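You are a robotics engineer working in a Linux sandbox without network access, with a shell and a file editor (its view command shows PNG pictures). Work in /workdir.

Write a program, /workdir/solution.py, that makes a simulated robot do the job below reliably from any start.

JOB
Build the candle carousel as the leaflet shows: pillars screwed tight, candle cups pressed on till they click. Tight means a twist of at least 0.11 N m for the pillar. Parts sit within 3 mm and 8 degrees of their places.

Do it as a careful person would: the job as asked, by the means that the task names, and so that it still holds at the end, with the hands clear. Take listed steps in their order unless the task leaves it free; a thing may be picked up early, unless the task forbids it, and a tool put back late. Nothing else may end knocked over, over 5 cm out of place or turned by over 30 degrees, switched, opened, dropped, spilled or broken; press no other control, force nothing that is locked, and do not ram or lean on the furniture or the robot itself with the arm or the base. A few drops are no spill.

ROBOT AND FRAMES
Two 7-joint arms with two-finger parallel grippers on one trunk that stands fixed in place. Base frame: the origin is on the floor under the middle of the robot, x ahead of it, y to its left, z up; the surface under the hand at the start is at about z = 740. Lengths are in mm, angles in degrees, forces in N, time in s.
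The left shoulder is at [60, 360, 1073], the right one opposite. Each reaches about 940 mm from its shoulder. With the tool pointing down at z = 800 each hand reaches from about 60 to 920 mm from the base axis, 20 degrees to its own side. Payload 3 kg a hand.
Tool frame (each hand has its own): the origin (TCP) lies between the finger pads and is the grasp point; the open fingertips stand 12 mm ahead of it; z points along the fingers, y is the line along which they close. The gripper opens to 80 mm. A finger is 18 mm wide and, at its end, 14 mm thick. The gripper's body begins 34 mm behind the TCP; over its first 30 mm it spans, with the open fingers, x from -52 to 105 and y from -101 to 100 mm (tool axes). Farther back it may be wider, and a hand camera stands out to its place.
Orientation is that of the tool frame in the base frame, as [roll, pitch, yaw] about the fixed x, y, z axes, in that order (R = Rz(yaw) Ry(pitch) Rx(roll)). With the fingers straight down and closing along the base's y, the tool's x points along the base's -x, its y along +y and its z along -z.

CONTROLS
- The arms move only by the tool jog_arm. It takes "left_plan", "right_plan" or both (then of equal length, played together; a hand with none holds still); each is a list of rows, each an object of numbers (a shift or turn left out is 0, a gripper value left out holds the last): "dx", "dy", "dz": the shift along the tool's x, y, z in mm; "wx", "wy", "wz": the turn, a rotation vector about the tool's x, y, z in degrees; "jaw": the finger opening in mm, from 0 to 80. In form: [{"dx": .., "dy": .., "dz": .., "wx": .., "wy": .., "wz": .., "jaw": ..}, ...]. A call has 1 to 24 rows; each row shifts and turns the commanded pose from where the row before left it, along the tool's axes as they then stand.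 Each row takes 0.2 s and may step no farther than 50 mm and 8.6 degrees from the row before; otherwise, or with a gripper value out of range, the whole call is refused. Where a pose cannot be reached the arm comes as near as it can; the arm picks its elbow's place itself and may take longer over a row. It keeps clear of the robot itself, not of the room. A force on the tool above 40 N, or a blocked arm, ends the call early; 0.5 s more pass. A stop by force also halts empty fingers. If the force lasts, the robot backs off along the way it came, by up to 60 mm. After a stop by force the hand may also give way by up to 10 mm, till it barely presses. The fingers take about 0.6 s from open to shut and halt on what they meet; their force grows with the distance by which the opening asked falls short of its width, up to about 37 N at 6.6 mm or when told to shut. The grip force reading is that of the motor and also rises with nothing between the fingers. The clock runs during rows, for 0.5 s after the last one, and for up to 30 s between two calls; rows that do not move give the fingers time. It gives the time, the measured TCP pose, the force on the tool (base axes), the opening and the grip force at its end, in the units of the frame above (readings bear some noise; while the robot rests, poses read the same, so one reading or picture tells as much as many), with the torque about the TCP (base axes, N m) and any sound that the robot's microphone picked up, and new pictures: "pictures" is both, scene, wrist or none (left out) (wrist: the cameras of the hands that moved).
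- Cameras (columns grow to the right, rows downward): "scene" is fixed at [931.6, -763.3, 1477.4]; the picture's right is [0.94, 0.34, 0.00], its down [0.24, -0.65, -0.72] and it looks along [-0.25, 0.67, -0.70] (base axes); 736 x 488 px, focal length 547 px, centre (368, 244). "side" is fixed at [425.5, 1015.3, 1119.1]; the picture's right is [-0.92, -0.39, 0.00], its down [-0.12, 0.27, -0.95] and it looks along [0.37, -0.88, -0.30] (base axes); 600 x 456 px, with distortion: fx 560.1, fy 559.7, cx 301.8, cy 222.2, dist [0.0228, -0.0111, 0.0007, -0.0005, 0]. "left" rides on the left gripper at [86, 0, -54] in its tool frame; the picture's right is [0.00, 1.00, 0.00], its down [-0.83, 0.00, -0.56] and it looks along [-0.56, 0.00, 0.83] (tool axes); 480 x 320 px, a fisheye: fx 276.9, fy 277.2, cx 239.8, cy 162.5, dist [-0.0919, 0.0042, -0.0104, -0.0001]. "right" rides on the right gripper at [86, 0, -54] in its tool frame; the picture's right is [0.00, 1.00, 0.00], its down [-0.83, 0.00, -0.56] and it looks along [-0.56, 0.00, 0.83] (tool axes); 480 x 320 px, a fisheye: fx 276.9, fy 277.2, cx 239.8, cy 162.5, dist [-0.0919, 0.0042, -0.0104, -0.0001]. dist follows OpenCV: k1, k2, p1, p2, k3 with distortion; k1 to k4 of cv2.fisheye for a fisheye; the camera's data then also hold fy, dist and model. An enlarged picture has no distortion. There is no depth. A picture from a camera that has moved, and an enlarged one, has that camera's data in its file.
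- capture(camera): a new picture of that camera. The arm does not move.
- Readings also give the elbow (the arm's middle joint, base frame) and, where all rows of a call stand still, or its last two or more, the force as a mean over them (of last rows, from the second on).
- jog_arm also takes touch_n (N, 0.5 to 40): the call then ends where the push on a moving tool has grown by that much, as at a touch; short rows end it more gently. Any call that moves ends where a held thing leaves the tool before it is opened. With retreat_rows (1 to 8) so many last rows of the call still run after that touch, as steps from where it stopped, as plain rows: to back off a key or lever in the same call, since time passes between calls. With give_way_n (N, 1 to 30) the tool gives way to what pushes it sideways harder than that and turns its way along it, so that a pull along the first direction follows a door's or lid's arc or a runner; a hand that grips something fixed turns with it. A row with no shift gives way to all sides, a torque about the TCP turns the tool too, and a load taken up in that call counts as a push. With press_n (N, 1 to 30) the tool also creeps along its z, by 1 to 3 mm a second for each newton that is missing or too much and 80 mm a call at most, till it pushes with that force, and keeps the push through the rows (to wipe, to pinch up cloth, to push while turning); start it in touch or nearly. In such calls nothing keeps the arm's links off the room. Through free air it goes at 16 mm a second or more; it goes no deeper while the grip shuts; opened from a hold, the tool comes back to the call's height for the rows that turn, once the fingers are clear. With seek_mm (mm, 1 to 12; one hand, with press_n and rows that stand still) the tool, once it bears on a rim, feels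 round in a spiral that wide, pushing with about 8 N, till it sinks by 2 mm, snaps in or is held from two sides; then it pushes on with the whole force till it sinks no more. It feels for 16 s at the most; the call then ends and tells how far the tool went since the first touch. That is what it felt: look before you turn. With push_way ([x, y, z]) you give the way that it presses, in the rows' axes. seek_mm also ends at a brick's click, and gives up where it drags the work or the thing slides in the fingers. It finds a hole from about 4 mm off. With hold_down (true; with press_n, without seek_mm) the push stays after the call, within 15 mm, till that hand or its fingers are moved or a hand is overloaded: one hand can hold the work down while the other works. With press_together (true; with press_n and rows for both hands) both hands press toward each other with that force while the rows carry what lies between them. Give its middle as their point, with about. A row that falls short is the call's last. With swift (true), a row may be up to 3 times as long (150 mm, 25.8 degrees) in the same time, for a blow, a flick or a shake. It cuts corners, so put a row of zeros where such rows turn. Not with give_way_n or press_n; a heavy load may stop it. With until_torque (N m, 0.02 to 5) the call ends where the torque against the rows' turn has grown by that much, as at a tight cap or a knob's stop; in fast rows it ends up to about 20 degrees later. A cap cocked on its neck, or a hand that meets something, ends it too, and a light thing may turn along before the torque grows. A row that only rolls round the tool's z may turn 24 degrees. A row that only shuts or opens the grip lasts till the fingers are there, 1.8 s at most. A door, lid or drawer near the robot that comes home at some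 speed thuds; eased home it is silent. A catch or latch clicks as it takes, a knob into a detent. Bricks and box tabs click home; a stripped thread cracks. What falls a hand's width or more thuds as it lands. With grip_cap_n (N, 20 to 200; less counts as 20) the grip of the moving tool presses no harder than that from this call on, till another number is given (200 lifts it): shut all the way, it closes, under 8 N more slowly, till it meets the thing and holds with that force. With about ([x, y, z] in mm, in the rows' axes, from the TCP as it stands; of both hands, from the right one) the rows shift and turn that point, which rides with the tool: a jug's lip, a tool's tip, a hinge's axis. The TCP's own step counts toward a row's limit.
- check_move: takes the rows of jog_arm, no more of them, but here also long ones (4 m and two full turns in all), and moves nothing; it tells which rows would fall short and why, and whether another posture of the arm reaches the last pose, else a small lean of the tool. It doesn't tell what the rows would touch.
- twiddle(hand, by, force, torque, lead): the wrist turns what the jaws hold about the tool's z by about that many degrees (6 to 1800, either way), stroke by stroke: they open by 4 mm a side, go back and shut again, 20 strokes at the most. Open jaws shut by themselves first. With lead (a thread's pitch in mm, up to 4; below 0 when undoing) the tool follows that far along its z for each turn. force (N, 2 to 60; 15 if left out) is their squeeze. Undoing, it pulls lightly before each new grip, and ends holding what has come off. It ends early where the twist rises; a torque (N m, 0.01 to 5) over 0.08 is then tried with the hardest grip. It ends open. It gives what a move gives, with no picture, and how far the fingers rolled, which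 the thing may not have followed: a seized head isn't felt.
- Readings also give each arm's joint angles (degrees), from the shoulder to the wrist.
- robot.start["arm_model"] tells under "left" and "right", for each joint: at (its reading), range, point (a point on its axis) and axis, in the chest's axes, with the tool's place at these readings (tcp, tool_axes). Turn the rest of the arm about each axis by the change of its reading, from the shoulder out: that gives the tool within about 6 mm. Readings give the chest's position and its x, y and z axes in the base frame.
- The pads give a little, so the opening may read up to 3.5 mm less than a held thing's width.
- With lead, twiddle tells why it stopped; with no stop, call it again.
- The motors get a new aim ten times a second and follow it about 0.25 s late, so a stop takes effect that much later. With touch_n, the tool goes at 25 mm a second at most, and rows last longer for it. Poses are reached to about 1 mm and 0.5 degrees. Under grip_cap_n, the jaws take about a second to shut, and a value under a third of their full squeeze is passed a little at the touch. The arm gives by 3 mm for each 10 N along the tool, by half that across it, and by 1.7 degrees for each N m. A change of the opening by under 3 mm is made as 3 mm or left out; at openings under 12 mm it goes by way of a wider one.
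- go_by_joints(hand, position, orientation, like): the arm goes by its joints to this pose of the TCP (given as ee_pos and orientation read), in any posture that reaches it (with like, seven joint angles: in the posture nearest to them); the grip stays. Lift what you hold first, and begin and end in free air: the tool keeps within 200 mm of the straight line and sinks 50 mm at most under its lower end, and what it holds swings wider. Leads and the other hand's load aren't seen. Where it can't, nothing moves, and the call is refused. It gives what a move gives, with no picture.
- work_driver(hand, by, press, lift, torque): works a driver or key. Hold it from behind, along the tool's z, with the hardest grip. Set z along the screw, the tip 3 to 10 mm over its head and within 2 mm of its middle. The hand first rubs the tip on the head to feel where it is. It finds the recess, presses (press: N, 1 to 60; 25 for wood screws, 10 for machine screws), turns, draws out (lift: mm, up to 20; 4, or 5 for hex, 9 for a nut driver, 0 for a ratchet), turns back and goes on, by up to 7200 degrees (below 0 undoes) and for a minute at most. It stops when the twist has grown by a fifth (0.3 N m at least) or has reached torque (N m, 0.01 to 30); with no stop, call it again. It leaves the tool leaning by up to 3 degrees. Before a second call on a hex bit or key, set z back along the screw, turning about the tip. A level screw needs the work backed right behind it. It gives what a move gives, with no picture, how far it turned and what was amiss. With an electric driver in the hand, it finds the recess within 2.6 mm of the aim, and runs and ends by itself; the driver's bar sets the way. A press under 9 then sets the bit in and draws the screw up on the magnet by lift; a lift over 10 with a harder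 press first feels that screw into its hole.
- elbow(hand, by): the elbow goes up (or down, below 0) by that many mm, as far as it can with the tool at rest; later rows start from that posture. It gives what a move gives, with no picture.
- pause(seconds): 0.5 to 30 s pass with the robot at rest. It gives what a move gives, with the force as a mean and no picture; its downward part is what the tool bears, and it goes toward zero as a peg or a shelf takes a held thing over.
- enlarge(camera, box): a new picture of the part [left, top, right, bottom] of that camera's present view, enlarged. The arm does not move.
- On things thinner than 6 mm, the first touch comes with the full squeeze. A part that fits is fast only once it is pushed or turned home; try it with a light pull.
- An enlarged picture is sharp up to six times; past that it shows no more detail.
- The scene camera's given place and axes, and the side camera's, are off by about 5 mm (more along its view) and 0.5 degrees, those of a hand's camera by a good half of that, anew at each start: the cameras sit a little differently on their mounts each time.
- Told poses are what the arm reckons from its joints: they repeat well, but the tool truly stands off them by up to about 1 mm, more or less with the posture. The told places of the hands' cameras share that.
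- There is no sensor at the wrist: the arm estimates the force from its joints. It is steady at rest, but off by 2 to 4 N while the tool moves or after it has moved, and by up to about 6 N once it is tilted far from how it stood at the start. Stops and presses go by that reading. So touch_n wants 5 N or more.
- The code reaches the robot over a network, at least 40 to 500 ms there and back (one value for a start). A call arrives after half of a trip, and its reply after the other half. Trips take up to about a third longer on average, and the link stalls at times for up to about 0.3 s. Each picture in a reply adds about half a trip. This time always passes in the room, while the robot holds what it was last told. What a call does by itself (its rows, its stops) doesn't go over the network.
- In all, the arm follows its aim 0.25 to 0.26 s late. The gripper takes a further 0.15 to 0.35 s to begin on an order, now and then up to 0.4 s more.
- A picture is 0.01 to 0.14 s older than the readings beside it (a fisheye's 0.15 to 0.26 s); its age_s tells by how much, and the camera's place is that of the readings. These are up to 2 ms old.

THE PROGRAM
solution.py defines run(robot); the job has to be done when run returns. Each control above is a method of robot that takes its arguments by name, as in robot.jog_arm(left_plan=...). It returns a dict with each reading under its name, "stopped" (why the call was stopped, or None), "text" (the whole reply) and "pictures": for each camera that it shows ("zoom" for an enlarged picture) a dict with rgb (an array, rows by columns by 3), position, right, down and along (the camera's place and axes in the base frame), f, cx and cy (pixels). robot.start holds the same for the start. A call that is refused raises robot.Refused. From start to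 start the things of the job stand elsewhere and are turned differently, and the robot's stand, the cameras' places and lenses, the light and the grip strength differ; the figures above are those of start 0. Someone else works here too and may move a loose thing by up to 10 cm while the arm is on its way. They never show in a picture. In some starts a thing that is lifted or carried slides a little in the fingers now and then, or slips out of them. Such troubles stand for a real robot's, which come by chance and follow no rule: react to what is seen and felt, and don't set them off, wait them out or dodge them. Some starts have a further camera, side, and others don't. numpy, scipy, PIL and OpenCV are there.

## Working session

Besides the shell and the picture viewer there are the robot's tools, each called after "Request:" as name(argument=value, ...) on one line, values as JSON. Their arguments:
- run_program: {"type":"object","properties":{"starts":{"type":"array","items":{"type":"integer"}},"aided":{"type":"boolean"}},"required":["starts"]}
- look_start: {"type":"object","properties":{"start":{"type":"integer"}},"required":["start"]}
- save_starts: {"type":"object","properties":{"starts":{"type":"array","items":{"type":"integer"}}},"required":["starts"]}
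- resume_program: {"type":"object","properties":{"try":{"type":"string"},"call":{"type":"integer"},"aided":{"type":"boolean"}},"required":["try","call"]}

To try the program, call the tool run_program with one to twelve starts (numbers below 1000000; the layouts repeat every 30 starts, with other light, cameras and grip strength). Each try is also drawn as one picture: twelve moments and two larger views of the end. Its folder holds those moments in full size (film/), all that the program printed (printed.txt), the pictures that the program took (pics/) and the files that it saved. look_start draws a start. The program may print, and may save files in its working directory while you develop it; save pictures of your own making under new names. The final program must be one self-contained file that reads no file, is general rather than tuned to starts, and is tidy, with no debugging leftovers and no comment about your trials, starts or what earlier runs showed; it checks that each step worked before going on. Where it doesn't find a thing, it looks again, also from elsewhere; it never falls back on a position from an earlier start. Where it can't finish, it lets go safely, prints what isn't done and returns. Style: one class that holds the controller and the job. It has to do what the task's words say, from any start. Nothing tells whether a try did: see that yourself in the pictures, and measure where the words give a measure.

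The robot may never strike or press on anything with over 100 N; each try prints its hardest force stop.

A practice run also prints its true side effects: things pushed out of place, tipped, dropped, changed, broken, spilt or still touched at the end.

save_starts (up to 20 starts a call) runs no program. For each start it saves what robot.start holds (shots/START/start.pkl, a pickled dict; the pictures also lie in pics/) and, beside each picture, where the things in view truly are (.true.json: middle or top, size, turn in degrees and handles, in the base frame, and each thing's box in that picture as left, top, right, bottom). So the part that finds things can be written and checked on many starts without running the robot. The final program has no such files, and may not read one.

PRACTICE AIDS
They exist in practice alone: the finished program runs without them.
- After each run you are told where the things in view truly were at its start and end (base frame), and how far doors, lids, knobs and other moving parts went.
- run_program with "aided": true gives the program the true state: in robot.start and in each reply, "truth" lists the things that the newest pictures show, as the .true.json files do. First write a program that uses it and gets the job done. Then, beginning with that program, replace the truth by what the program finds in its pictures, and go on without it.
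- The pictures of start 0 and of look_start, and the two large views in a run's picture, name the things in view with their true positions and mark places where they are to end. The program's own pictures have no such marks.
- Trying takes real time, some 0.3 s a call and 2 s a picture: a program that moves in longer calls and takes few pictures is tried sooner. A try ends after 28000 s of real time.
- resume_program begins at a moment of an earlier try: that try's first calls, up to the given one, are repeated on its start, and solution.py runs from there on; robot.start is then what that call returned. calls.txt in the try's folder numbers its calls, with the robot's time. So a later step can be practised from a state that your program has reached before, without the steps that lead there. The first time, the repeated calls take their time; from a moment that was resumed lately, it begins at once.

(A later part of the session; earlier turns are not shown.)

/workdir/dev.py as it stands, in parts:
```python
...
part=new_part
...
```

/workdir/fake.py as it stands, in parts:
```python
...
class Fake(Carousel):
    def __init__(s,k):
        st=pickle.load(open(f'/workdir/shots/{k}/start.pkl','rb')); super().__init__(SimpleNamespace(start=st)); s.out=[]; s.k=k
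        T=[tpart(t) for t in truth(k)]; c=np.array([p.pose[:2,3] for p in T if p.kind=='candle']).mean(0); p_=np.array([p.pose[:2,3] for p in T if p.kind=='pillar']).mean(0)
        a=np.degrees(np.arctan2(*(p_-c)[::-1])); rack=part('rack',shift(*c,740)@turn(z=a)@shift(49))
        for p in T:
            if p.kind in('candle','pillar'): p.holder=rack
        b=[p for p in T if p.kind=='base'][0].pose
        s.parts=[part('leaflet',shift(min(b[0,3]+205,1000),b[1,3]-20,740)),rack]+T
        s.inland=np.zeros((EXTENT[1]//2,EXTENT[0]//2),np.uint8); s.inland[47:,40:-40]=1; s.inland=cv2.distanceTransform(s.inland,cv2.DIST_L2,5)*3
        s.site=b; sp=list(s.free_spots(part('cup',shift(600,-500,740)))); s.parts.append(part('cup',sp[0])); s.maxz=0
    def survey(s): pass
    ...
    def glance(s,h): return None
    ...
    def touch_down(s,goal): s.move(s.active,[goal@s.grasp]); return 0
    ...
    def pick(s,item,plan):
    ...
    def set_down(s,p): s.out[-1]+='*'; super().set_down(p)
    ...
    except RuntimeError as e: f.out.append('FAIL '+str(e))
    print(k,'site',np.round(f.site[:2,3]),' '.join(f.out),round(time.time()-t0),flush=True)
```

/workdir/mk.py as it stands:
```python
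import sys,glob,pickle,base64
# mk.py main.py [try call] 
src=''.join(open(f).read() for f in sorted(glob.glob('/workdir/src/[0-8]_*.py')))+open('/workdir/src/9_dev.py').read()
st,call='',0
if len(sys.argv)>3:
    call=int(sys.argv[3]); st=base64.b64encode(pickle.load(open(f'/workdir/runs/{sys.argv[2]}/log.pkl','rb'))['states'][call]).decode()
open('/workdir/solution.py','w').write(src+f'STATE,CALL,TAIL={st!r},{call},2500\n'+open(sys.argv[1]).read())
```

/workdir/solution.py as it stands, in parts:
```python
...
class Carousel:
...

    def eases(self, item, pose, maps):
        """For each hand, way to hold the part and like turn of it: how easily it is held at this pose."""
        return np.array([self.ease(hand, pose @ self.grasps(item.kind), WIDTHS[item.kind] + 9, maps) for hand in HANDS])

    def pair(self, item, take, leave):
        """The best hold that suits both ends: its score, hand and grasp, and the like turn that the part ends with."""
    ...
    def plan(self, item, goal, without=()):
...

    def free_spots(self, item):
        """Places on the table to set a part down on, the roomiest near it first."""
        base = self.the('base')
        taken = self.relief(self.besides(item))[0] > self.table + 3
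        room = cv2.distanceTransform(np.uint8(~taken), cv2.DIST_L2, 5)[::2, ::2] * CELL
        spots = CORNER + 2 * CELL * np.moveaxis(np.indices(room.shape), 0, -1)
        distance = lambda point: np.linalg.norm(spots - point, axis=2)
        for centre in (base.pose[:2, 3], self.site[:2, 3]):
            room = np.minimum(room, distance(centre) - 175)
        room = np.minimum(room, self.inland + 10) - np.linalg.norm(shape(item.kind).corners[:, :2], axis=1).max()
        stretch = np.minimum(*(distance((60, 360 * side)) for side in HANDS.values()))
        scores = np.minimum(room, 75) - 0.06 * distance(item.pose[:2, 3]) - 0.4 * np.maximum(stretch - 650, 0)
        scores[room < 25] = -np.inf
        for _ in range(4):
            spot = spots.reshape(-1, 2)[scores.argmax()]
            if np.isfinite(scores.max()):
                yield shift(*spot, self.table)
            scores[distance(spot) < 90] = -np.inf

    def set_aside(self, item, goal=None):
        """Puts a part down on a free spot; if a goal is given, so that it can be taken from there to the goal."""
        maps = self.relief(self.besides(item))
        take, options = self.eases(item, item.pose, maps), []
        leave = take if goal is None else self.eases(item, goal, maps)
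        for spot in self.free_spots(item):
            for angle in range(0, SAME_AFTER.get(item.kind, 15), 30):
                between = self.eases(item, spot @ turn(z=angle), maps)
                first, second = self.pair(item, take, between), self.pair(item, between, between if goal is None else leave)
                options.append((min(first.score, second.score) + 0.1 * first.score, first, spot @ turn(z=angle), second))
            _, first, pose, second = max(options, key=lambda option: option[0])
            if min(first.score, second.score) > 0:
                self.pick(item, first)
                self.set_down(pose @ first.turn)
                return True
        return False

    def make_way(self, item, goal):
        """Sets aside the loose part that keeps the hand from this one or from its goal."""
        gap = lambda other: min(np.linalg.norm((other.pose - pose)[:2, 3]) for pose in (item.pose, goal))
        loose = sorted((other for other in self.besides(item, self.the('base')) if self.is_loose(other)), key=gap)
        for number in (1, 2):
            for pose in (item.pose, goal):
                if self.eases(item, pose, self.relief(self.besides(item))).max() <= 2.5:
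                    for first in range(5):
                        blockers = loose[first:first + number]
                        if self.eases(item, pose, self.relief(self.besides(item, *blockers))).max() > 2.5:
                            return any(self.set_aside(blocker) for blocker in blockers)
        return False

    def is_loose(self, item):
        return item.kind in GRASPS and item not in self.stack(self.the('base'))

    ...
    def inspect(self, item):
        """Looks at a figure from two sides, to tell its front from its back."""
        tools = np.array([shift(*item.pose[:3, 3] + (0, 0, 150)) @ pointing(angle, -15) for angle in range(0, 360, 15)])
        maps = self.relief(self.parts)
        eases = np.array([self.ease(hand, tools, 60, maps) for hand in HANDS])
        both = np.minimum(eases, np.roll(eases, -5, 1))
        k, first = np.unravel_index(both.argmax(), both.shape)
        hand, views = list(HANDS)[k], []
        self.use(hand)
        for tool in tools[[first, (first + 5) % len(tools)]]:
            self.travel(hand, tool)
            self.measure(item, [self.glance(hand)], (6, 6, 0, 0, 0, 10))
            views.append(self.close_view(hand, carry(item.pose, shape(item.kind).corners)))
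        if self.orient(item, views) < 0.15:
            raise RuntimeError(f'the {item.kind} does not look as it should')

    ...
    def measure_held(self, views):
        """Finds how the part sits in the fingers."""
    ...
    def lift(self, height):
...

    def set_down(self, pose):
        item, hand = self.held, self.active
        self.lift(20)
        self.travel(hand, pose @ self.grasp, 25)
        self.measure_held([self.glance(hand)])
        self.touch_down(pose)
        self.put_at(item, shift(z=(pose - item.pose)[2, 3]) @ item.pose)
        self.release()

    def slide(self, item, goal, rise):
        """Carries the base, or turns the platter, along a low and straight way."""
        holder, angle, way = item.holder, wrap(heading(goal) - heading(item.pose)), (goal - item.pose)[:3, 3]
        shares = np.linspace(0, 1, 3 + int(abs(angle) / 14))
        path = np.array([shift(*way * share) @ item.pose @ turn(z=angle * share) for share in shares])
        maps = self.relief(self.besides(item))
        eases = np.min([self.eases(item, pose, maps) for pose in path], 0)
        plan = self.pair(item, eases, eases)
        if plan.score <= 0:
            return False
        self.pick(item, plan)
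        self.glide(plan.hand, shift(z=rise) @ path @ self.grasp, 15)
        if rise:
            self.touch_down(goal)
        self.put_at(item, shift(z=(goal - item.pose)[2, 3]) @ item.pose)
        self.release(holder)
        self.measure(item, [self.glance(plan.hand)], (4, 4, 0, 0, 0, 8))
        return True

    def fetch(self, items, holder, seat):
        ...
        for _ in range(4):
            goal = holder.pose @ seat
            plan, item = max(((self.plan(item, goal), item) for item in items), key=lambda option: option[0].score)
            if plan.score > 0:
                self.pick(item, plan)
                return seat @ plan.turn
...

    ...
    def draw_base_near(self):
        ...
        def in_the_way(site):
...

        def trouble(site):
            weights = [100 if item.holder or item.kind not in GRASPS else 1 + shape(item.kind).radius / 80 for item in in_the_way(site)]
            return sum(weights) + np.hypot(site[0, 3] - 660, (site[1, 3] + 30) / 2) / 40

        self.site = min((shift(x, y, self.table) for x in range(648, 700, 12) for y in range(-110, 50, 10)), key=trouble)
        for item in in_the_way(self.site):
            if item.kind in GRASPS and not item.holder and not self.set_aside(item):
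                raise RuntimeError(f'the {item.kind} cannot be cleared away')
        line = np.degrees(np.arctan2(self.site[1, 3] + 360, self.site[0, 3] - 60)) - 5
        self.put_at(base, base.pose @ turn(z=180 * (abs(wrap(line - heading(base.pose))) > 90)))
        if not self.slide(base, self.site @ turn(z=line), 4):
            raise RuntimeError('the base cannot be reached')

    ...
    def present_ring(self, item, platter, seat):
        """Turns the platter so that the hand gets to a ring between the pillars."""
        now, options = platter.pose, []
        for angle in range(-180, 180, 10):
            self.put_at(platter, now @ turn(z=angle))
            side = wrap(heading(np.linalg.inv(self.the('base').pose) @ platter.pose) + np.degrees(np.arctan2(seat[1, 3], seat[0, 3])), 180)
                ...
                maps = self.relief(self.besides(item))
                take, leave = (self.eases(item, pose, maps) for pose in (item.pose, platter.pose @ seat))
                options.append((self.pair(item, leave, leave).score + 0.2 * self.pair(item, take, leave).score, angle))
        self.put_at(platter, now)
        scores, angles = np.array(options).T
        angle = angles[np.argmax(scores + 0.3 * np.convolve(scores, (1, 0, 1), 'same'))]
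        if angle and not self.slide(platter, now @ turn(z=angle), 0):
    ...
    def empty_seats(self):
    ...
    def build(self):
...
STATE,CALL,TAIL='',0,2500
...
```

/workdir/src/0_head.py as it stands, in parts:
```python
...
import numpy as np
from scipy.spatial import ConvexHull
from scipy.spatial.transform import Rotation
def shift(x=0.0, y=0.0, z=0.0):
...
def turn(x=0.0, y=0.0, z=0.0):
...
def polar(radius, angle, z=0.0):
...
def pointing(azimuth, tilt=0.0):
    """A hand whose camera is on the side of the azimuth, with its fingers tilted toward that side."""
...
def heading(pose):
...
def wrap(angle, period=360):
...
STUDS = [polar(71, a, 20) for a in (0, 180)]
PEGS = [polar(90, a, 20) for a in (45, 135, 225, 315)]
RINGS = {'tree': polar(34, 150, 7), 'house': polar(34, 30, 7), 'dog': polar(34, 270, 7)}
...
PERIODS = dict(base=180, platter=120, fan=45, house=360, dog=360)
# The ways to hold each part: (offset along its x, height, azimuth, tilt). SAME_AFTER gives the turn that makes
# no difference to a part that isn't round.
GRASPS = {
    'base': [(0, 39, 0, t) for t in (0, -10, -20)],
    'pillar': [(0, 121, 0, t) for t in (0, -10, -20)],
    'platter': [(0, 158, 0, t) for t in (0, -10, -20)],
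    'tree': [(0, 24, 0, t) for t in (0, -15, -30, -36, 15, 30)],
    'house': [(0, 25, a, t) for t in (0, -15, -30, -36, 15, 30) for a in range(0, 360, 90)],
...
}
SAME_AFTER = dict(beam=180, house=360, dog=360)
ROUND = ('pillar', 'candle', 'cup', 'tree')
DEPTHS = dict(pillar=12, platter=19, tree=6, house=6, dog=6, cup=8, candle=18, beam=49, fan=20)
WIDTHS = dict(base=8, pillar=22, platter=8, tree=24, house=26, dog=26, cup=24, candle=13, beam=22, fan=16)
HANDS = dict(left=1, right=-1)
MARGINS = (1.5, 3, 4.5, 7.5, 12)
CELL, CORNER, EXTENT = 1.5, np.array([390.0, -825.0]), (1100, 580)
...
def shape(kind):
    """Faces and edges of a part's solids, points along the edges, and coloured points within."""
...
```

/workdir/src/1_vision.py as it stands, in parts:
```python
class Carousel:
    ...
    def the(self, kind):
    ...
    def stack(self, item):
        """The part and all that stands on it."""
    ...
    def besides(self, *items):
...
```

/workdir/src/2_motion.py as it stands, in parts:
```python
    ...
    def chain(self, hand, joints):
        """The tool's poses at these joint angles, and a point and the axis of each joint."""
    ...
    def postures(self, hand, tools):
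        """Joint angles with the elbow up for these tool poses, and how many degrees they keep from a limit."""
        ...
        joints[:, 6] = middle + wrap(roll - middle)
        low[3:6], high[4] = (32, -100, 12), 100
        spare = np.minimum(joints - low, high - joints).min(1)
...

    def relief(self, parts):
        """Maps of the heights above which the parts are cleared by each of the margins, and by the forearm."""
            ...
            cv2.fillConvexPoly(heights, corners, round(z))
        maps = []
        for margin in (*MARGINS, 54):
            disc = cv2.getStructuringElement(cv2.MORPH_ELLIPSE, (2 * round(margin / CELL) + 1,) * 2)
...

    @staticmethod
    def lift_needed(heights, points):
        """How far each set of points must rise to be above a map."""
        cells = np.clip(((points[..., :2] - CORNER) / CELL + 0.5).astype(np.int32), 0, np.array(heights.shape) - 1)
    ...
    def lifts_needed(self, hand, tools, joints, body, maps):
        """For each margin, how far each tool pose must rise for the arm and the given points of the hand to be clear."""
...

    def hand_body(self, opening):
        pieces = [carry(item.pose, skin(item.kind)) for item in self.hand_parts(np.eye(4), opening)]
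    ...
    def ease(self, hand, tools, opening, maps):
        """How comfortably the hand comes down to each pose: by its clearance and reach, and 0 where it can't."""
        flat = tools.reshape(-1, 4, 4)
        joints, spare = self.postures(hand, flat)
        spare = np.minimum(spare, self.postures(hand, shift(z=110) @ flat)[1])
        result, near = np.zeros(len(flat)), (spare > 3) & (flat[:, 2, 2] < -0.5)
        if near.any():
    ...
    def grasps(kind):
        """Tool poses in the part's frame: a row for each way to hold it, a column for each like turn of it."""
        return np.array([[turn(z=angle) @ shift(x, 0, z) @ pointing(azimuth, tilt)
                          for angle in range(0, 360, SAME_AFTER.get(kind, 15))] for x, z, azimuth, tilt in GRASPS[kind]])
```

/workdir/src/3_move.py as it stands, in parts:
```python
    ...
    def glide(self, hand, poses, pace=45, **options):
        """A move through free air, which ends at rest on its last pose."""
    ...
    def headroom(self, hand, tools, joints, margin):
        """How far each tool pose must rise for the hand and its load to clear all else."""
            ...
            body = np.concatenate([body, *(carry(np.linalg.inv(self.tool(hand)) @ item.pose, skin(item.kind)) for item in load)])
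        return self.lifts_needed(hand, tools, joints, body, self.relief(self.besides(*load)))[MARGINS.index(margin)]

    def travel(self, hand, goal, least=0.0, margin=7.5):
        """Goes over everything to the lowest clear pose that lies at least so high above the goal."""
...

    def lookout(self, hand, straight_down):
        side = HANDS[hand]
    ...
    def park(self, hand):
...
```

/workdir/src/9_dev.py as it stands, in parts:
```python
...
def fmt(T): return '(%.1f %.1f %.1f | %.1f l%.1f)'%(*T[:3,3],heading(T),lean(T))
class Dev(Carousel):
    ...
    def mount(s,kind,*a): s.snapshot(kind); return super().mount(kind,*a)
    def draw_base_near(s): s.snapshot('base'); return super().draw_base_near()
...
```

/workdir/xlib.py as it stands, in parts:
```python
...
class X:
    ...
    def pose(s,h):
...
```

```bash
cd /workdir && python3 - <<'E'
s=open('src/3_move.py').read()
a=s.index("    def travel("); b=s.index("    def lookout(")
s=s[:a]+'''    def travel(self, hand, goal, least=0.0):
        """Goes over everything to the lowest clear pose that lies at least so high above the goal."""
        ends = self.postures(hand, goal[None])[0]
        goal = shift(z=max(least, self.headroom(hand, goal[None], ends, 7.5)[0])) @ goal
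        now, end = np.array(self.reading[hand + '_joint angles']), self.postures(hand, goal[None])[0][0]
        joints = np.linspace(now, end, 4 + 3 * int((abs(end - now) / (3, 3, 5, 4, 6, 6, 6.5)).max()))
        path = self.chain(hand, joints)[0]
        path[0], path[-1] = self.aims[hand], goal
        heights = maximum_filter1d(path[:, 2, 3] + np.maximum(self.headroom(hand, path, joints, 12) + 8, 0), 11)
        path[:, 2, 3] = np.minimum(np.maximum.accumulate(heights), np.maximum.accumulate(heights[::-1])[::-1])
        self.glide(hand, [path[0], *path[::3], path[-1], goal])

'''+s[b:]
s=s.replace("return self.lifts_needed(hand, tools, joints, body, self.relief(self.besides(*load)))[MARGINS.index(margin)]","return self.lifts_needed(hand, tools, joints, body, self.relief(self.besides(*load), [margin]))[0]")
open('src/3_move.py','w').write(s)
s=open('src/0_head.py').read()
s=s.replace("from scipy.spatial import ConvexHull","from scipy.ndimage import maximum_filter1d\nfrom scipy.spatial import ConvexHull")
open('src/0_head.py','w').write(s)
s=open('src/2_motion.py').read()
s=s.replace("def relief(self, parts):","def relief(self, parts, margins=MARGINS):").replace("for margin in (*MARGINS, 54):","for margin in (*margins, 54):")
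open('src/2_motion.py','w').write(s)
s=open('src/4_job.py').read()
a=s.index("        tools = np.array([shift(*item.pose[:3, 3] + (0, 0, 150))"); b=s.index("        hand, views = list(HANDS)[k], []")
s=s[:a]+'''        ways = list(product(HANDS, (60, 110, 170)))
        tools = np.array([[shift(*item.pose[:3, 3]) @ polar(back, angle, 125) @ pointing(angle, -10)
                           for angle in range(0, 360, 15)] for _, back in ways])
        maps = self.relief(self.parts)
        eases = np.array([self.ease(hand, row, 60, maps) * (1 - back / 400) for (hand, back), row in zip(ways, tools)])
        both = np.minimum(eases, np.roll(eases, -4, 1))
        k, first = np.unravel_index(both.argmax(), both.shape)
'''+s[b:]
s=s.replace("hand, views = list(HANDS)[k], []","hand, views = ways[k][0], []").replace("tools[[first, (first + 5) % len(tools)]]","np.roll(tools[k], -first, 0)[[0, 4]]")
s=s.replace("for _ in range(4):\n            spot = spots","for _ in range(10):\n            spot = spots")
s=s.replace("if self.is_loose(other)), key=gap)","if other.kind in GRASPS and not other.holder), key=gap)")
a=s.index("        def trouble(site):"); b=s.index("        for item in in_the_way(self.site):")
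s=s[:a]+'''        def trouble(site):
            weights = [100 if item.holder or item.kind not in GRASPS else 1 + shape(item.kind).radius / 80 for item in in_the_way(site)]
            return sum(weights) + np.hypot(site[0, 3] - 660, (site[1, 3] + 30) / 2) / 40

        spots = [shift(x, y, self.table) for x in range(648, 700, 12) for y in range(-110, 50, 10)]
        angles = np.array((10, 0, -10, -18))
        sites = np.array([[spot @ turn(z=angle) for angle in angles] for spot in spots])
        fixed = [item for item in self.parts if item.kind in ('leaflet', 'rack', 'candle')]
        at_ring = self.ease('right', sites @ shift(y=-34, z=56) @ pointing(-90, -33), 35, self.relief(fixed))
        troubles = np.array([[trouble(spot)] for spot in spots]) + 0.5 * np.maximum(7 - at_ring, 0) - angles / 50
        self.site = sites[np.unravel_index(troubles.argmin(), troubles.shape)]
'''+s[b:]
s=s.replace("""        line = np.degrees(np.arctan2(self.site[1, 3] + 360, self.site[0, 3] - 60)) - 5
""","").replace("wrap(line - heading(base.pose))","wrap(heading(self.site) - heading(base.pose))").replace("self.site @ turn(z=line), 4","self.site, 4")
open('src/4_job.py','w').write(s)
E
export OMP_NUM_THREADS=1 OPENBLAS_NUM_THREADS=1; python3 -m cProfile -o prof.out fake.py 1; python3 -c "
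import pstats; pstats.Stats('prof.out').sort_stats('tottime').print_stats(10)" | tail -16
```

```text
1 site [672. -90.] dog:l-15/12* bas:l-10/12 pil:r0/13 pil:r0/13 pla:l0/13 pla:r-0/13 tre:r-30/8 pla:r-0/13 FAIL no way was found to bring the house to its place 103
   Ordered by: internal time
   List reduced from 2349 to 10 due to restriction <10>

   ncalls  tottime  percall  cumtime  percall filename:lineno(function)
     1900   20.483    0.011   29.732    0.016 <string>:580(lift_needed)
      364   18.462    0.051   18.462    0.051 {dilate}
    15131   13.809    0.001   23.287    0.002 <string>:527(chain)
     1055    4.756    0.005   37.377    0.035 <string>:542(postures)
   181716    4.227    0.000    5.402    0.000 <string>:25(turn)
      342    2.824    0.008   33.106    0.097 <string>:586(lifts_needed)
```

```bash
cd /workdir && python3 - <<'E'
s=open('src/2_motion.py').read()
a=s.index("        maps = []\n"); b=s.index("    def hand_body(")
s=s[:a]+'''        maps, kernels = [], [cv2.getStructuringElement(form, (3, 3)) for form in (cv2.MORPH_RECT, cv2.MORPH_CROSS)]
        for step in range(1, 37):
            heights = cv2.dilate(heights, kernels[step % 5 not in (1, 4)])
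            if step * CELL in (*margins, 54):
                maps.append(np.maximum(heights + round(0.8 * step * CELL), round(self.table + 0.1 * step * CELL)))
        return maps

    @staticmethod
    def rise(maps, points):
        """How far each set of points (sets, xyz, points) must rise to be above each map."""
        rows, columns = (np.clip((points[:, k] - np.float32(CORNER[k])) / CELL + 0.5, 0, EXTENT[1 - k] - 1).astype(np.int32)
                         for k in (0, 1))
        cells = rows * EXTENT[0] + columns
        return np.array([(heights.take(cells) - points[:, 2]).max(1) for heights in maps])

    def lifts_needed(self, hand, tools, joints, body, maps):
        """For each margin, how far each tool pose must rise for the arm and the given points of the hand to be clear."""
        _, points, axes = self.chain(hand, joints)
        elbow, wrist = points[:, 3], points[:, 5] - (0, 0, 12)
        links = [wrist + (elbow - wrist) * share + axes[:, 5] * side for share in (0, 0.15, 0.3) for side in (-70, 0, 70)]
        points = np.float32(tools[:, :3]) @ np.float32(np.c_[body, np.ones(len(body))].T)
        return np.maximum(self.rise(maps[-1:], np.stack(links, 2)), self.rise(maps[:-1], points))

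'''+s[b:]
s=s.replace("    @staticmethod\n    def grasps(kind):","    @staticmethod\n    @lru_cache(None)\n    def grasps(kind):")
s=s.replace("""        joints, spare = self.postures(hand, flat)
        spare = np.minimum(spare, self.postures(hand, shift(z=110) @ flat)[1])
""","""        joints, spare = self.postures(hand, np.concatenate([flat, shift(z=110) @ flat]))
        joints, spare = joints[:len(flat)], spare.reshape(2, -1).min(0)
""")
open('src/2_motion.py','w').write(s)
E
cat > t7.py <<'E'
from fake import *
f=Fake(int(sys.argv[1]))
try: f.build()
except RuntimeError as e: print(e)
print(f.out,fmt(f.site) if 0 else f.site[:2,3],heading(f.site))
k,h,seat=f.empty_seats()[0]; it=[p for p in f.parts if p.kind==k and f.is_loose(p)][0]; m=f.relief(f.besides(it))
np.set_printoptions(suppress=True,linewidth=170,precision=1)
print(k,it.pose[:3,3],heading(it.pose),heading(h.pose)); print(f.eases(it,it.pose,m).max(2)); print(f.eases(it,h.pose@seat,m).max(2)); print([s[:2,3] for s in f.free_spots(it)])
print([(p.kind,p.pose[:2,3].round()) for p in f.parts])
E
time python3 t7.py 1
```

```text
no way was found to bring the house to its place
['dog:l-15/12*', 'bas:l-10/12', 'pil:r0/13', 'pil:r0/13', 'pla:l0/13', 'pla:r-0/13', 'tre:r-30/8', 'pla:r-0/13'] [672. -90.] 9.999999999999998
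house [ 670. -357.  740.] 108.0 100.00000000000001
[[ 0.   0.   0.   0.   0.   0.   0.   0.   0.   0.   0.   0.   0.   0.   0.   0.   0.   0.   0.   0.   0.   0.   0.   0. ]
 [ 6.5  6.8  6.6  4.2  5.8  0.  10.7  5.6  0.   0.  11.4  6.1  0.   0.  11.4  2.8 10.6 11.8  6.2  0.  11.5 11.8  9.3  0. ]]
[[0.  0.  0.  0.  0.  0.  0.  0.  0.  0.  0.  0.  4.4 0.  0.  0.  0.  0.  0.  0.  0.  0.  0.  0. ]
 [0.  0.  0.  0.  0.  0.  0.  0.  0.  0.  0.  0.  0.  0.  0.  0.  0.  0.  1.5 0.  0.  0.  0.  0. ]]
[array([ 693., -357.]), array([ 603., -357.]), array([ 714., -537.]), array([ 693., -627.]), array([ 726., -441.]), array([ 591., -645.]), array([720., 225.]), array([ 576., -489.]), array([ 798., -504.]), array([687., 528.])]
[('leaflet', array([995., -16.])), ('rack', array([ 823., -275.])), ('base', array([672., -90.])), ('platter', array([672., -90.])), ('dog', array([636., 429.])), ('house', array([ 670., -357.])), ('tree', array([ 660., -122.])), ('beam', array([615., 252.])), ('fan', array([821., 369.])), ('candle', array([ 829., -163.])), ('candle', array([ 827., -205.])), ('candle', array([ 825., -247.])), ('candle', array([ 823., -289.])), ('pillar', array([ 602., -102.])), ('pillar', array([742., -78.])), ('cup', array([628.,  44.])), ('cup', array([ 922., -233.])), ('cup', array([ 641., -455.])), ('cup', array([ 609., -558.]))]
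real	0m31.472s
user	0m30.782s
sys	0m0.350s
```

```bash
cd /workdir && python3 - <<'E'
s=open('src/4_job.py').read()
s=s.replace('''    def free_spots(self, item):
        """Places on the table to set a part down on, the roomiest near it first."""''','''    def free_spots(self, item, hands):
        """Places on the table, within reach of these hands, to set a part down on: the roomiest near it first."""''')
s=s.replace("stretch = np.minimum(*(distance((60, 360 * side)) for side in HANDS.values()))","stretch = np.max([distance((60, 360 * HANDS[hand])) for hand in hands], 0)")
s=s.replace("scores[room < 25] = -np.inf","scores[(room < 20) | (stretch > 790)] = -np.inf")
s=s.replace("""        for spot in self.free_spots(item):
""","""        can = lambda eases: [hand for hand, ease in zip(HANDS, eases) if ease.max() > 2.5]
        if not can(take) or not can(leave):
            return False
        hands = [hand for hand in can(take) if hand in can(leave)][-1:] or list(HANDS)
        for spot in self.free_spots(item, hands):
""")
s=s.replace("key=lambda option: option[0].score)\n            if plan.score > 0:","key=lambda option: option[0].score * (1 + option[1].pose[1, 3] / 2000))\n            if plan.score > 0:")
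s=s.replace("""                options.append((self.pair(item, leave, leave).score + 0.2 * self.pair(item, take, leave).score, angle))""",
"""                handy = leave * (take.max((1, 2), keepdims=True) > 2.5)
                plans = (self.pair(item, *ends) for ends in ((leave, leave), (handy, handy), (take, leave)))
                options.append((np.dot((1, 0.3, 0.3), [plan.score for plan in plans]), angle))""")
s=s.replace("np.argmax(scores + 0.3 * np.convolve(scores, (1, 0, 1), 'same'))","np.argmax(scores + 0.3 * np.minimum(np.roll(scores, 1), np.roll(scores, -1)))")
open('src/4_job.py','w').write(s)
s=open('src/0_head.py').read()
s=s.replace("for a in (45, 135, 225, 315)]","for a in (45, 135, 315, 225)]")
open('src/0_head.py','w').write(s)
s=open('fake.py').read().replace("part('cup',shift(600,-500,740))))","part('cup',shift(600,-500,740)),['right']))").replace("'site',np.round(f.site[:2,3])","'site',np.round(f.site[:2,3]),round(heading(f.site))")
s=s.replace("' '.join(f.out)","' '.join(o for o in f.out if '*' in o or '!' in o or 'FAIL' in o or float(o.split('/')[1])<7 or o[:3] in('bas','hou','dog','tre'))")
open('fake.py','w').write(s)
E
export OMP_NUM_THREADS=1 OPENBLAS_NUM_THREADS=1; (timeout 570 python3 fake.py 1 2 3 6 7 8 9 10 11 12 > f0.txt 2>&1 &  timeout 570 python3 fake.py 13 14 15 16 17 18 19 20 21 22 > f1.txt 2>&1; wait); cat f0.txt f1.txt
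```

```text
1 site [672. -90.] 10 dog:r-15/12* bas:l-10/12 tre:r-30/8 hou:r0/12* hou:r-36/7 dog:r-30/7 FAIL no way was found to bring the cup to its place 42
2 site [648.  30.] 10 bas:l0/13 tre:r-30/7 hou:r15/11* hou:r-36/7 FAIL no way was found to bring the dog to its place 36
3 site [672.  40.] 10 bas:l0/13 tre:r-30/7 hou:r30/5* hou:r-36/7 dog:r-30/7 50
6 site [660. -50.] 10 bas:r0/13 tre:r-30/7 hou:r-36/7 FAIL no way was found to bring the dog to its place 30
7 site [660. -20.] 10 hou:r0/13* cup:r-10/12* bas:l0/12 tre:r-30/8 hou:r0/12* hou:r-36/7 FAIL no way was found to bring the dog to its place 37
8 site [660.  10.] 10 bas:l-10/13 tre:r-30/8 hou:r0/10* hou:r-36/7 FAIL no way was found to bring the dog to its place 31
9 site [660. -30.] 10 bas:l0/13 tre:r15/11* tre:r-30/8 hou:r-36/6 dog:l-30/8 38
10 site [660. -50.] 10 bas:r0/13 tre:r-30/8 hou:l-36/6 dog:r-30/5 42
11 site [684. -40.] 10 hou:r-15/12* bas:l0/13 FAIL no way was found to bring the tree to its place 19
12 site [684. -80.] 10 bas:r0/13 tre:r-30/8 hou:r0/9* hou:r-36/7 dog:r0/9* dog:r-30/7 49
13 site [672.  10.] 10 bas:r-10/12 tre:r-30/7 hou:r15/10* hou:r-36/7 dog:r15/9* dog:r-30/7 52
14 site [684.  40.] 10 bas:l0/13 tre:r-30/7 hou:r-36/6 dog:l-30/8* dog:l-30/8 53
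15 site [660.   0.] 10 hou:r0/12* bas:l-10/13 tre:r-36/6 hou:r0/11* hou:r-36/5 dog:r15/11* dog:r-30/8 FAIL no way was found to bring the fan to its place 53
16 site [660.   0.] 10 bas:l-10/13 tre:r-30/7 hou:r-36/7 dog:r15/11* dog:r-30/8 50
17 site [660. -30.] 10 bas:l0/13 tre:r-30/8 hou:r0/12* hou:r-36/7 dog:r-30/8 40
18 site [660. -30.] 10 cup:r-10/12* bas:r-10/12 tre:r-30/8 hou:l-30/10* hou:l-36/7 dog:r15/10* dog:r-30/7 47
19 site [648.   0.] 10 bas:l0/13 FAIL no way was found to bring the tree to its place 18
20 site [660. -30.] 10 bas:l0/13 FAIL no way was found to bring the tree to its place 17
21 site [648.  40.] 10 bas:l0/13 tre:r-30/8 hou:r0/13* hou:r-36/7 dog:r15/10* dog:r-30/7 cup:r15/6* FAIL no way was found to bring the cup to its place 44
22 site [672. -60.] 10 bas:l0/13 tre:r-30/7 hou:r-36/7 FAIL no way was found to bring the dog to its place 28
```

```bash
cd /workdir && cat > t7.py <<'E'
from fake import *
np.set_printoptions(suppress=True,linewidth=170,precision=1)
for n in map(int,sys.argv[1:]):
  f=Fake(n)
  try: f.build(); print(n,'ok',[o for o in f.out if '*' in o or '!' in o]); continue
  except RuntimeError as e: pass
  k,h,seat=f.empty_seats()[0]
  for it in [p for p in f.parts if p.kind==k and f.is_loose(p)]:
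    m=f.relief(f.besides(it)); E=lambda pose,*w:f.eases(it,pose,f.relief(f.besides(it,*w))).max((1,2))
    print(n,k,it.pose[:2,3].round(),round(heading(it.pose)),'take',E(it.pose),'leave',E(h.pose@seat),'alone',E(it.pose,*f.parts),'leaflet',f.the('leaflet').pose[:2,3],
      'w/o',[(p.kind,p.pose[:2,3].round().tolist(),E(it.pose,p)) for p in f.besides(it) if np.linalg.norm((p.pose-it.pose)[:2,3])<200 and E(it.pose,p).max()>E(it.pose).max()+1],'rack',f.the('rack').pose[:2,3].round())
E
export OMP_NUM_THREADS=1 OPENBLAS_NUM_THREADS=1; (python3 t7.py 1 2 6 7 11 > f0.txt 2>&1 &  python3 t7.py 8 15 19 20 21 22 > f1.txt 2>&1; wait); cat f0.txt f1.txt
```

```text
1 cup [ 922. -233.] 150 take [0.  1.4] leave [11.8  7.2] alone [0. 4.] leaflet [995. -16.] w/o [('candle', [825.0, -247.0], array([0. , 3.7]))] rack [ 823. -275.]
2 dog [ 822. -153.] -148 take [0. 0.] leave [0.  4.4] alone [ 0. 10.] leaflet [965.  62.] w/o [('candle', [758.0, -84.0], array([0. , 4.2]))] rack [ 753. -196.]
6 dog [ 892. -275.] -140 take [0. 0.] leave [4.4 0. ] alone [0.  7.5] leaflet [ 981. -131.] w/o [] rack [ 787. -384.]
7 dog [892. -97.] -102 take [0. 0.] leave [0.  4.3] alone [0.  1.5] leaflet [988.  29.] w/o [] rack [ 792. -234.]
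11 tree [ 933. -189.] 146 take [0. 0.] leave [0.  4.4] alone [0. 0.] leaflet [962. -16.] w/o [] rack [ 805. -281.]
8 dog [ 890. -256.] 67 take [0. 2.] leave [4.4 0. ] alone [0.  6.2] leaflet [979.  -3.] w/o [] rack [ 798. -271.]
15 fan [941. 341.] 43 take [0. 0.] leave [12. 12.] alone [0. 0.] leaflet [989.  15.] w/o [] rack [ 774. -236.]
19 tree [ 954. -377.] -37 take [0. 0.] leave [0.  4.3] alone [0. 0.] leaflet [949.  80.] w/o [] rack [ 735. -237.]
20 tree [ 912. -110.] -45 take [0. 0.] leave [4.4 0. ] alone [0. 0.] leaflet [935. -30.] w/o [] rack [ 786. -273.]
21 cup [871.  -1.] 96 take [0. 0.] leave [11.9  7.2] alone [0. 0.] leaflet [900.  89.] w/o [] rack [ 775. -172.]
22 dog [ 886. -165.] -117 take [0. 0.] leave [0.  4.3] alone [0.  6.9] leaflet [949. -21.] w/o [('candle', [797.0, -212.0], array([0. , 1.4]))] rack [ 797. -282.]
```

```bash
cd /workdir && python3 - <<'E'
s=open('src/0_head.py').read()
a=s.index("# The ways to hold"); b=s.index("SAME_AFTER =")
s=s[:a]+'''# The ways to hold each part: (height, azimuth, tilt, offset toward the azimuth). The rough ones only serve to set
# it down somewhere handier. SAME_AFTER gives the turn that makes no difference to a part that isn't round.
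SQUARE = [(25, a, t, 0) for t in (0, -15, -30, -36, 15, 30) for a in range(0, 360, 90)]
GRASPS = {
    'base': [(39, 0, t, 0) for t in (0, -10, -20, -30)],
    'pillar': [(121, 0, t, 0) for t in (0, -10, -20)],
    'platter': [(158, 0, t, 0) for t in (0, -10, -20)],
    'tree': [(24, 0, t, 0) for t in (0, -15, -30, -36)],
    'house': SQUARE,
    'dog': SQUARE,
    'cup': [(26, 0, t, 0) for t in (0, -10, -20, -30, 15, 30)],
    'candle': [(54, 0, t, 0) for t in (0, -10, -20, -30, 15, 30)],
    'beam': [(14.5, 0, 0, x) for x in (-36, 36)],
    'fan': [(44, 0, t, 0) for t in (0, -10, -20)],
}
STRETCHED = [(29, 0, 20, -2), (30, 0, 33, -4), (31, 0, 46, -6)]
ASKEW = [(h, a, t, x) for h, _, t, x in [(26, 0, 0, 0), *STRETCHED] for a in range(0, 360, 15)]
ROUGH = dict(tree=STRETCHED, cup=STRETCHED, house=ASKEW, dog=ASKEW, fan=[(45, 0, -32, 2), (45, 0, 33, -2), (46, 0, 46, -4)],
             candle=[(58, 0, -42, 2)], pillar=[(121, 0, -35, 0)], platter=[(158, 0, -35, 0)],
             beam=[(15.5, 0, t, 0) for t in (0, 20, 35)])
'''+s[b:]
s=s.replace("house=26, dog=26,","house=28, dog=26,")
open('src/0_head.py','w').write(s)
s=open('src/2_motion.py').read()
s=s.replace("""        return np.array([[turn(z=angle) @ shift(x, 0, z) @ pointing(azimuth, tilt)
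                          for angle in range(0, 360, SAME_AFTER.get(kind, 15))] for x, z, azimuth, tilt in GRASPS[kind]])""",
"""        return np.array([[turn(z=angle) @ polar(offset, azimuth, z) @ pointing(azimuth, tilt)
                          for angle in range(0, 360, SAME_AFTER.get(kind, 15))]
                         for z, azimuth, tilt, offset in GRASPS[kind] + ROUGH.get(kind, [])])""")
s=s.replace("(32, -100, 12), 100","(28, -100, 8), 100")
open('src/2_motion.py','w').write(s)
s=open('src/4_job.py').read()
a=s.index("    def eases("); b=s.index("    def is_loose(")
s=s[:a]+'''    def eases(self, item, pose, maps, rough=True):
        """For each hand, way to hold the part and like turn of it: how easily it is held at this pose."""
        tools = pose @ self.grasps(item.kind)
        eases, ways = np.zeros((2, *tools.shape[:2])), len(tools if rough else GRASPS[item.kind])
        eases[:, :ways] = [self.ease(hand, tools[:ways], WIDTHS[item.kind] + 9, maps) for hand in HANDS]
        return eases * (eases > 2.5)

    def pair(self, item, take, leave):
        """The best hold that suits both ends: its score, hand and grasp, and the like turn that the part ends with."""
        grasps, ends = self.grasps(item.kind), np.array([take.max(2), leave.max(2)])
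        tilts, rough = np.degrees(np.arcsin(grasps[:, 0, 2, 0])), np.arange(len(grasps)) >= len(GRASPS[item.kind])
        scores = 10 + np.minimum(ends.min(0), 7) + 0.1 * ends.sum(0) - 0.08 * abs(tilts) - 1.5 * (tilts > 1) - 3 * rough
        scores *= ends.min(0) > 0
        hand, way = np.unravel_index(scores.argmax(), scores.shape)
        grasp, other = (grasps[way, end[hand, way].argmax()] for end in (take, leave))
        return SimpleNamespace(score=scores.max(), hand=list(HANDS)[hand], grasp=grasp, rough=rough[way],
                               turn=other @ np.linalg.inv(grasp))

    def plan(self, item, goal):
        maps = self.relief(self.besides(item))
        return self.pair(item, self.eases(item, item.pose, maps, False), self.eases(item, goal, maps, False))

    def free_spots(self, item, hands, avoid=()):
        """Places on the table, within reach of these hands, to set a part down on: the roomiest near it first."""
        taken = self.relief(self.besides(item))[0] > self.table + 3
        room = cv2.distanceTransform(np.uint8(~taken), cv2.DIST_L2, 5)[::2, ::2] * CELL
        spots = CORNER + 2 * CELL * np.moveaxis(np.indices(room.shape), 0, -1)

        def distance(point):
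            return np.linalg.norm(spots - point[:2], axis=2)

        for pose in (self.the('base').pose, self.site, *avoid):
            room = np.minimum(room, distance(pose[:3, 3]) - 165)
        room = np.minimum(room, self.inland + 10) - np.linalg.norm(shape(item.kind).corners[:, :2], axis=1).max()
        stretch = np.max([distance(np.array([60, 360 * HANDS[hand]])) for hand in hands], 0)
        scores = np.minimum(room, 75) - 0.08 * distance(item.pose[:3, 3]) - 0.4 * np.maximum(stretch - 650, 0)
        scores[(room < 20) | (stretch > 790)] = -np.inf
        for _ in range(8):
            spot = spots.reshape(-1, 2)[scores.argmax()]
            if np.isfinite(scores.max()):
                yield shift(*spot, self.table)
            scores[distance(spot) < 80] = -np.inf

    def set_aside(self, item, goal=None, avoid=()):
        """Puts a part down on a free spot; if a goal is given, so that it can be taken from there to the goal."""
        maps = self.relief(self.besides(item))
        take = self.eases(item, item.pose, maps)
        leave = take if goal is None else self.eases(item, goal, maps, False)
        if not take.any() or not leave.any():
            return False
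        hands = [hand for hand, *ends in zip(HANDS, take, leave) if all(end.any() for end in ends)][-1:] or HANDS
        for spot in self.free_spots(item, hands, avoid):
            options = []
            for angle in range(0, SAME_AFTER.get(item.kind, 15), 30):
                between = self.eases(item, spot @ turn(z=angle), maps)
                first, second = self.pair(item, take, between), self.pair(item, between, between if goal is None else leave)
                options.append((first.score * second.score, first, spot @ turn(z=angle) @ first.turn))
            score, first, pose = max(options, key=lambda option: option[0])
            if score > 0:
                self.pick(item, first)
                self.set_down(pose @ first.grasp)
                return True
        return False

    def make_way(self, item, goal):
        """Sets aside one of the fewest loose parts that keep the hand from this one or from its goal."""
        loose = [other for other in self.besides(item) if self.is_loose(other)]
        for pose, rough in ((goal, False), (item.pose, True)):
            if not self.eases(item, pose, self.relief(self.besides(item)), rough).any():
                near = [other for other in loose if np.linalg.norm((other.pose - pose)[:2, 3]) < 330]
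                eases = self.eases(item, pose, self.relief(self.besides(item, *loose)), rough)
                blocks = np.array([self.eases(item, pose, self.relief([other]), rough).ravel() == 0 for other in near])
                if near and eases.any():
                    way = np.argmin(np.where(eases.ravel() > 0, blocks.sum(0) - eases.ravel() / 20, np.inf))
                    hand = (pose @ self.grasps(item.kind)).reshape(-1, 4, 4)[way % eases[0].size]
                    return any(self.set_aside(other, avoid=(hand, hand @ shift(z=-170)))
                               for other, blocking in zip(near, blocks[:, way]) if blocking)
        return False

'''+s[b:]
s=s.replace("""    def set_down(self, pose):
        item, hand = self.held, self.active
        self.lift(20)
        self.travel(hand, pose @ self.grasp, 25)
        self.measure_held([self.glance(hand)])
        self.touch_down(pose)
""","""    def set_down(self, tool):
        \"\"\"Carries the held part till the hand is about at this pose, and stands it on the table there.\"\"\"
        item, hand = self.held, self.active
        self.lift(20)
        self.travel(hand, tool, 25)
        self.measure_held([self.glance(hand)])
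        pose = shift(*item.pose[:2, 3], self.table) @ turn(z=heading(item.pose))
        self.touch_down(pose)
""")
s=s.replace("eases = np.min([self.eases(item, pose, maps) for pose in path], 0)","eases = np.min([self.eases(item, pose, maps, False) for pose in path], 0)")
s=s.replace("""                take, leave = (self.eases(item, pose, maps) for pose in (item.pose, platter.pose @ seat))
                handy = leave * (take.max((1, 2), keepdims=True) > 2.5)""","""                leave = self.eases(item, platter.pose @ seat, maps, False)
                handy = leave * take.any((1, 2), keepdims=True)""")
s=s.replace("        now, options = platter.pose, []\n","        now, options = platter.pose, []\n        take = self.eases(item, item.pose, self.relief(self.besides(item)))\n")
s=s.replace("""                maps = self.relief(self.besides(item))
                leave = self.eases(item, platter.pose @ seat, maps, False)""","""                leave = self.eases(item, platter.pose @ seat, self.relief(self.besides(item)), False)""")
s=s.replace("handy = leave * take.any((1, 2), keepdims=True)","handy = leave * (take.any((1, 2), keepdims=True) | ~take.any())")
s=s.replace("for _ in range(4):\n            goal = holder.pose @ seat","for _ in range(7):\n            goal = holder.pose @ seat")
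open('src/4_job.py','w').write(s)
s=open('fake.py').read().replace("float(o.split('/')[1])<7 or o[:3] in('bas','hou','dog','tre')","float(o.split('/')[1])<11")
open('fake.py','w').write(s)
E
export OMP_NUM_THREADS=1 OPENBLAS_NUM_THREADS=1; (python3 t7.py 1 2 6 7 11 > f0.txt 2>&1 &  python3 t7.py 8 15 19 20 21 22 > f1.txt 2>&1; wait); cat f0.txt f1.txt
```

```text
1 ok ['dog:r-15/18*', 'hou:r0/19*', 'can:r0/19*']
2 ok ['hou:r0/17*', 'dog:r0/16*']
6 ok ['dog:r20/13*']
7 ok ['hou:r0/19*', 'cup:r-10/18*', 'hou:r0/19*', 'dog:r33/9*']
11 tree [ 933. -189.] 146 take [0. 0.] leave [4.4 0. ] alone [0. 0.] leaflet [962. -16.] w/o [] rack [ 805. -281.]
8 ok ['hou:r0/18*', 'dog:r20/13*']
15 ok ['hou:r0/19*', 'hou:r0/19*', 'dog:r0/18*', 'fan:l-32/12*']
19 tree [ 954. -377.] -37 take [0. 0.] leave [4.4 0. ] alone [0. 0.] leaflet [949.  80.] w/o [] rack [ 735. -237.]
20 ok ['tre:r46/6*', 'hou:r30/12*', 'dog:r0/17*']
21 ok ['hou:r0/19*', 'dog:r-30/16*', 'cup:r15/12*', 'can:r0/19*', 'can:r0/19*', 'cup:r46/6*']
22 ok ['dog:r20/10*']
```

```bash
cd /workdir && sed -i 's/(28, -100, 8), 100/(28, -100, 0), 100/' src/2_motion.py && sed -i 's/(31, 0, 46, -6)\]/(31, 0, 43, -6)]/; s/(46, 0, 46, -4)/(46, 0, 43, -4)/' src/0_head.py; export OMP_NUM_THREADS=1 OPENBLAS_NUM_THREADS=1; (timeout 570 python3 t7.py 11 23 24 25 26 > f0.txt 2>&1 &  timeout 570 python3 t7.py 19 27 28 29 > f1.txt 2>&1; wait); cat f0.txt f1.txt
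cat > m_full.py <<'E'
def main(c):
    if not STATE:
        c.site=c.the('base').pose; c.survey(); c.draw_base_near()
    while c.empty_seats(): c.mount(*c.empty_seats()[0])
    for hand in HANDS: c.park(hand)
E
python3 mk.py m_full.py
```

```text
11 ok ['hou:r0/19*', 'tre:r43/9*', 'hou:r0/19*']
23 ok ['hou:r0/13*', 'dog:r20/13*']
24 ok ['can:r0/19*', 'hou:r-15/18*', 'dog:r0/19*', 'fan:l43/8*']
25 ok ['cup:r0/19*', 'cup:r0/19*', 'tre:r-15/18*', 'hou:r0/19*']
26 ok ['hou:r0/19*']
19 ok ['hou:r-30/17*', 'tre:r43/8*', 'hou:r-0/19*', 'dog:l30/15*']
27 ok ['cup:r0/19*', 'tre:r0/19*', 'dog:l0/19*']
28 ok ['cup:r0/19*', 'hou:l0/19*', 'dog:r0/19*']
29 ok ['hou:r0/19*', 'dog:r15/13*']
```

Request:
run_program(starts=[60,77], aided=true)

```text
start 60: the program ran to its end; ended at 143 s after 59 calls; force stops 0; side effects: none; picture: runs/014_start60/film.png
truly, at the start (base frame, mm): carousel base middle [673.0, -16.0, 761.0], turned 176.0 degrees; carousel platter middle [708.0, 209.0, 825.0], turned 103.0 degrees; dog figure middle [706.0, -363.0, 763.0], turned 32.0 degrees; doghouse figure middle [859.0, -418.0, 762.0], turned 158.0 degrees; fir tree figure middle [706.0, -300.0, 766.0], turned -66.0 degrees; crossbeam middle [650.0, 417.0, 746.0], turned -113.0 degrees; fan wheel middle [837.0, 426.0, 765.0], turned -32.0 degrees; red candle middle [787.0, -199.0, 786.0], turned -94.0 degrees; red candle middle [785.0, -241.0, 786.0], turned -94.0 degrees; red candle middle [782.0, -282.0, 786.0], turned -94.0 degrees; red candle middle [779.0, -324.0, 786.0], turned -94.0 degrees; pillar middle [776.0, -372.0, 819.0], turned -4.0 degrees; pillar middle [773.0, -422.0, 819.0], turned -4.0 degrees; candle cup middle [697.0, -230.0, 754.0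], turned 150.0 degrees; candle cup middle [620.0, -188.0, 754.0], turned 42.0 degrees; candle cup middle [579.0, -253.0, 754.0], turned 61.0 degrees
truly, at the end (base frame, mm): carousel base middle [662.0, -28.0, 761.0], turned -170.0 degrees; carousel platter middle [708.0, 209.0, 825.0], turned 103.0 degrees; dog figure middle [706.0, -363.0, 763.0], turned 32.0 degrees; doghouse figure middle [859.0, -418.0, 762.0], turned 158.0 degrees; fir tree figure middle [706.0, -300.0, 766.0], turned -66.0 degrees; crossbeam middle [650.0, 417.0, 746.0], turned -113.0 degrees; fan wheel middle [837.0, 426.0, 765.0], turned -32.0 degrees; red candle middle [787.0, -199.0, 786.0], turned -94.0 degrees; red candle middle [785.0, -241.0, 786.0], turned -94.0 degrees; red candle middle [782.0, -283.0, 786.0], turned -94.0 degrees; red candle middle [779.0, -324.0, 786.0], turned -94.0 degrees; pillar middle [731.0, -16.0, 834.0], turned 155.0 degrees; pillar middle [773.0, -422.0, 819.0], turned -4.0 degrees; candle cup middle [697.0, -230.0, 754.0], turned 150.0 degrees; candle cup middle [620.0, -188.0, 754.0], turned 42.0 degrees; candle cup middle [579.0, -253.0, 754.0], turned 61.0 degrees

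start 77: the program ran to its end; ended at 488 s after 184 calls; force stops 0; side effects: none; picture: runs/014_start77/film.png
truly, at the start (base frame, mm): carousel base middle [761.0, 9.0, 761.0], turned -81.0 degrees; carousel platter middle [660.0, 205.0, 825.0], turned 92.0 degrees; dog figure middle [629.0, -219.0, 763.0], turned 34.0 degrees; doghouse figure middle [688.0, -257.0, 762.0], turned 5.0 degrees; fir tree figure middle [679.0, -495.0, 766.0], turned 31.0 degrees; crossbeam middle [638.0, 364.0, 746.0], turned -63.0 degrees; fan wheel middle [866.0, 400.0, 765.0], turned 73.0 degrees; red candle middle [789.0, -178.0, 786.0], turned -90.0 degrees; red candle middle [789.0, -220.0, 786.0], turned -90.0 degrees; red candle middle [789.0, -262.0, 786.0], turned -90.0 degrees; red candle middle [789.0, -304.0, 786.0], turned -90.0 degrees; pillar middle [789.0, -352.0, 819.0], turned 0.0 degrees; pillar middle [789.0, -402.0, 819.0], turned 0.0 degrees; candle cup middle [571.0, 86.0, 754.0], turned 96.0 degrees; candle cup middle [627.0, -413.0, 754.0], turned -155.0 degrees; candle cup middle [852.0, -293.0, 754.0], turned -86.0 degrees
truly, at the end (base frame, mm): carousel base middle [674.0, -18.0, 761.0], turned -147.0 degrees; carousel platter middle [660.0, 205.0, 825.0], turned 92.0 degrees; dog figure middle [629.0, -219.0, 763.0], turned 34.0 degrees; doghouse figure middle [688.0, -257.0, 762.0], turned 5.0 degrees; fir tree figure middle [679.0, -495.0, 766.0], turned 31.0 degrees; crossbeam middle [638.0, 364.0, 746.0], turned -63.0 degrees; fan wheel middle [866.0, 400.0, 765.0], turned 73.0 degrees; red candle middle [789.0, -178.0, 786.0], turned -90.0 degrees; red candle middle [789.0, -220.0, 786.0], turned -90.0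 degrees; red candle middle [789.0, -262.0, 786.0], turned -90.0 degrees; red candle middle [789.0, -304.0, 786.0], turned -90.0 degrees; pillar middle [750.0, -7.0, 831.0], turned -174.0 degrees; pillar middle [603.0, -27.0, 831.0], turned 95.0 degrees; candle cup middle [571.0, 86.0, 754.0], turned 96.0 degrees; candle cup middle [627.0, -413.0, 754.0], turned -155.0 degrees; candle cup middle [852.0, -293.0, 754.0], turned -86.0 degrees
```

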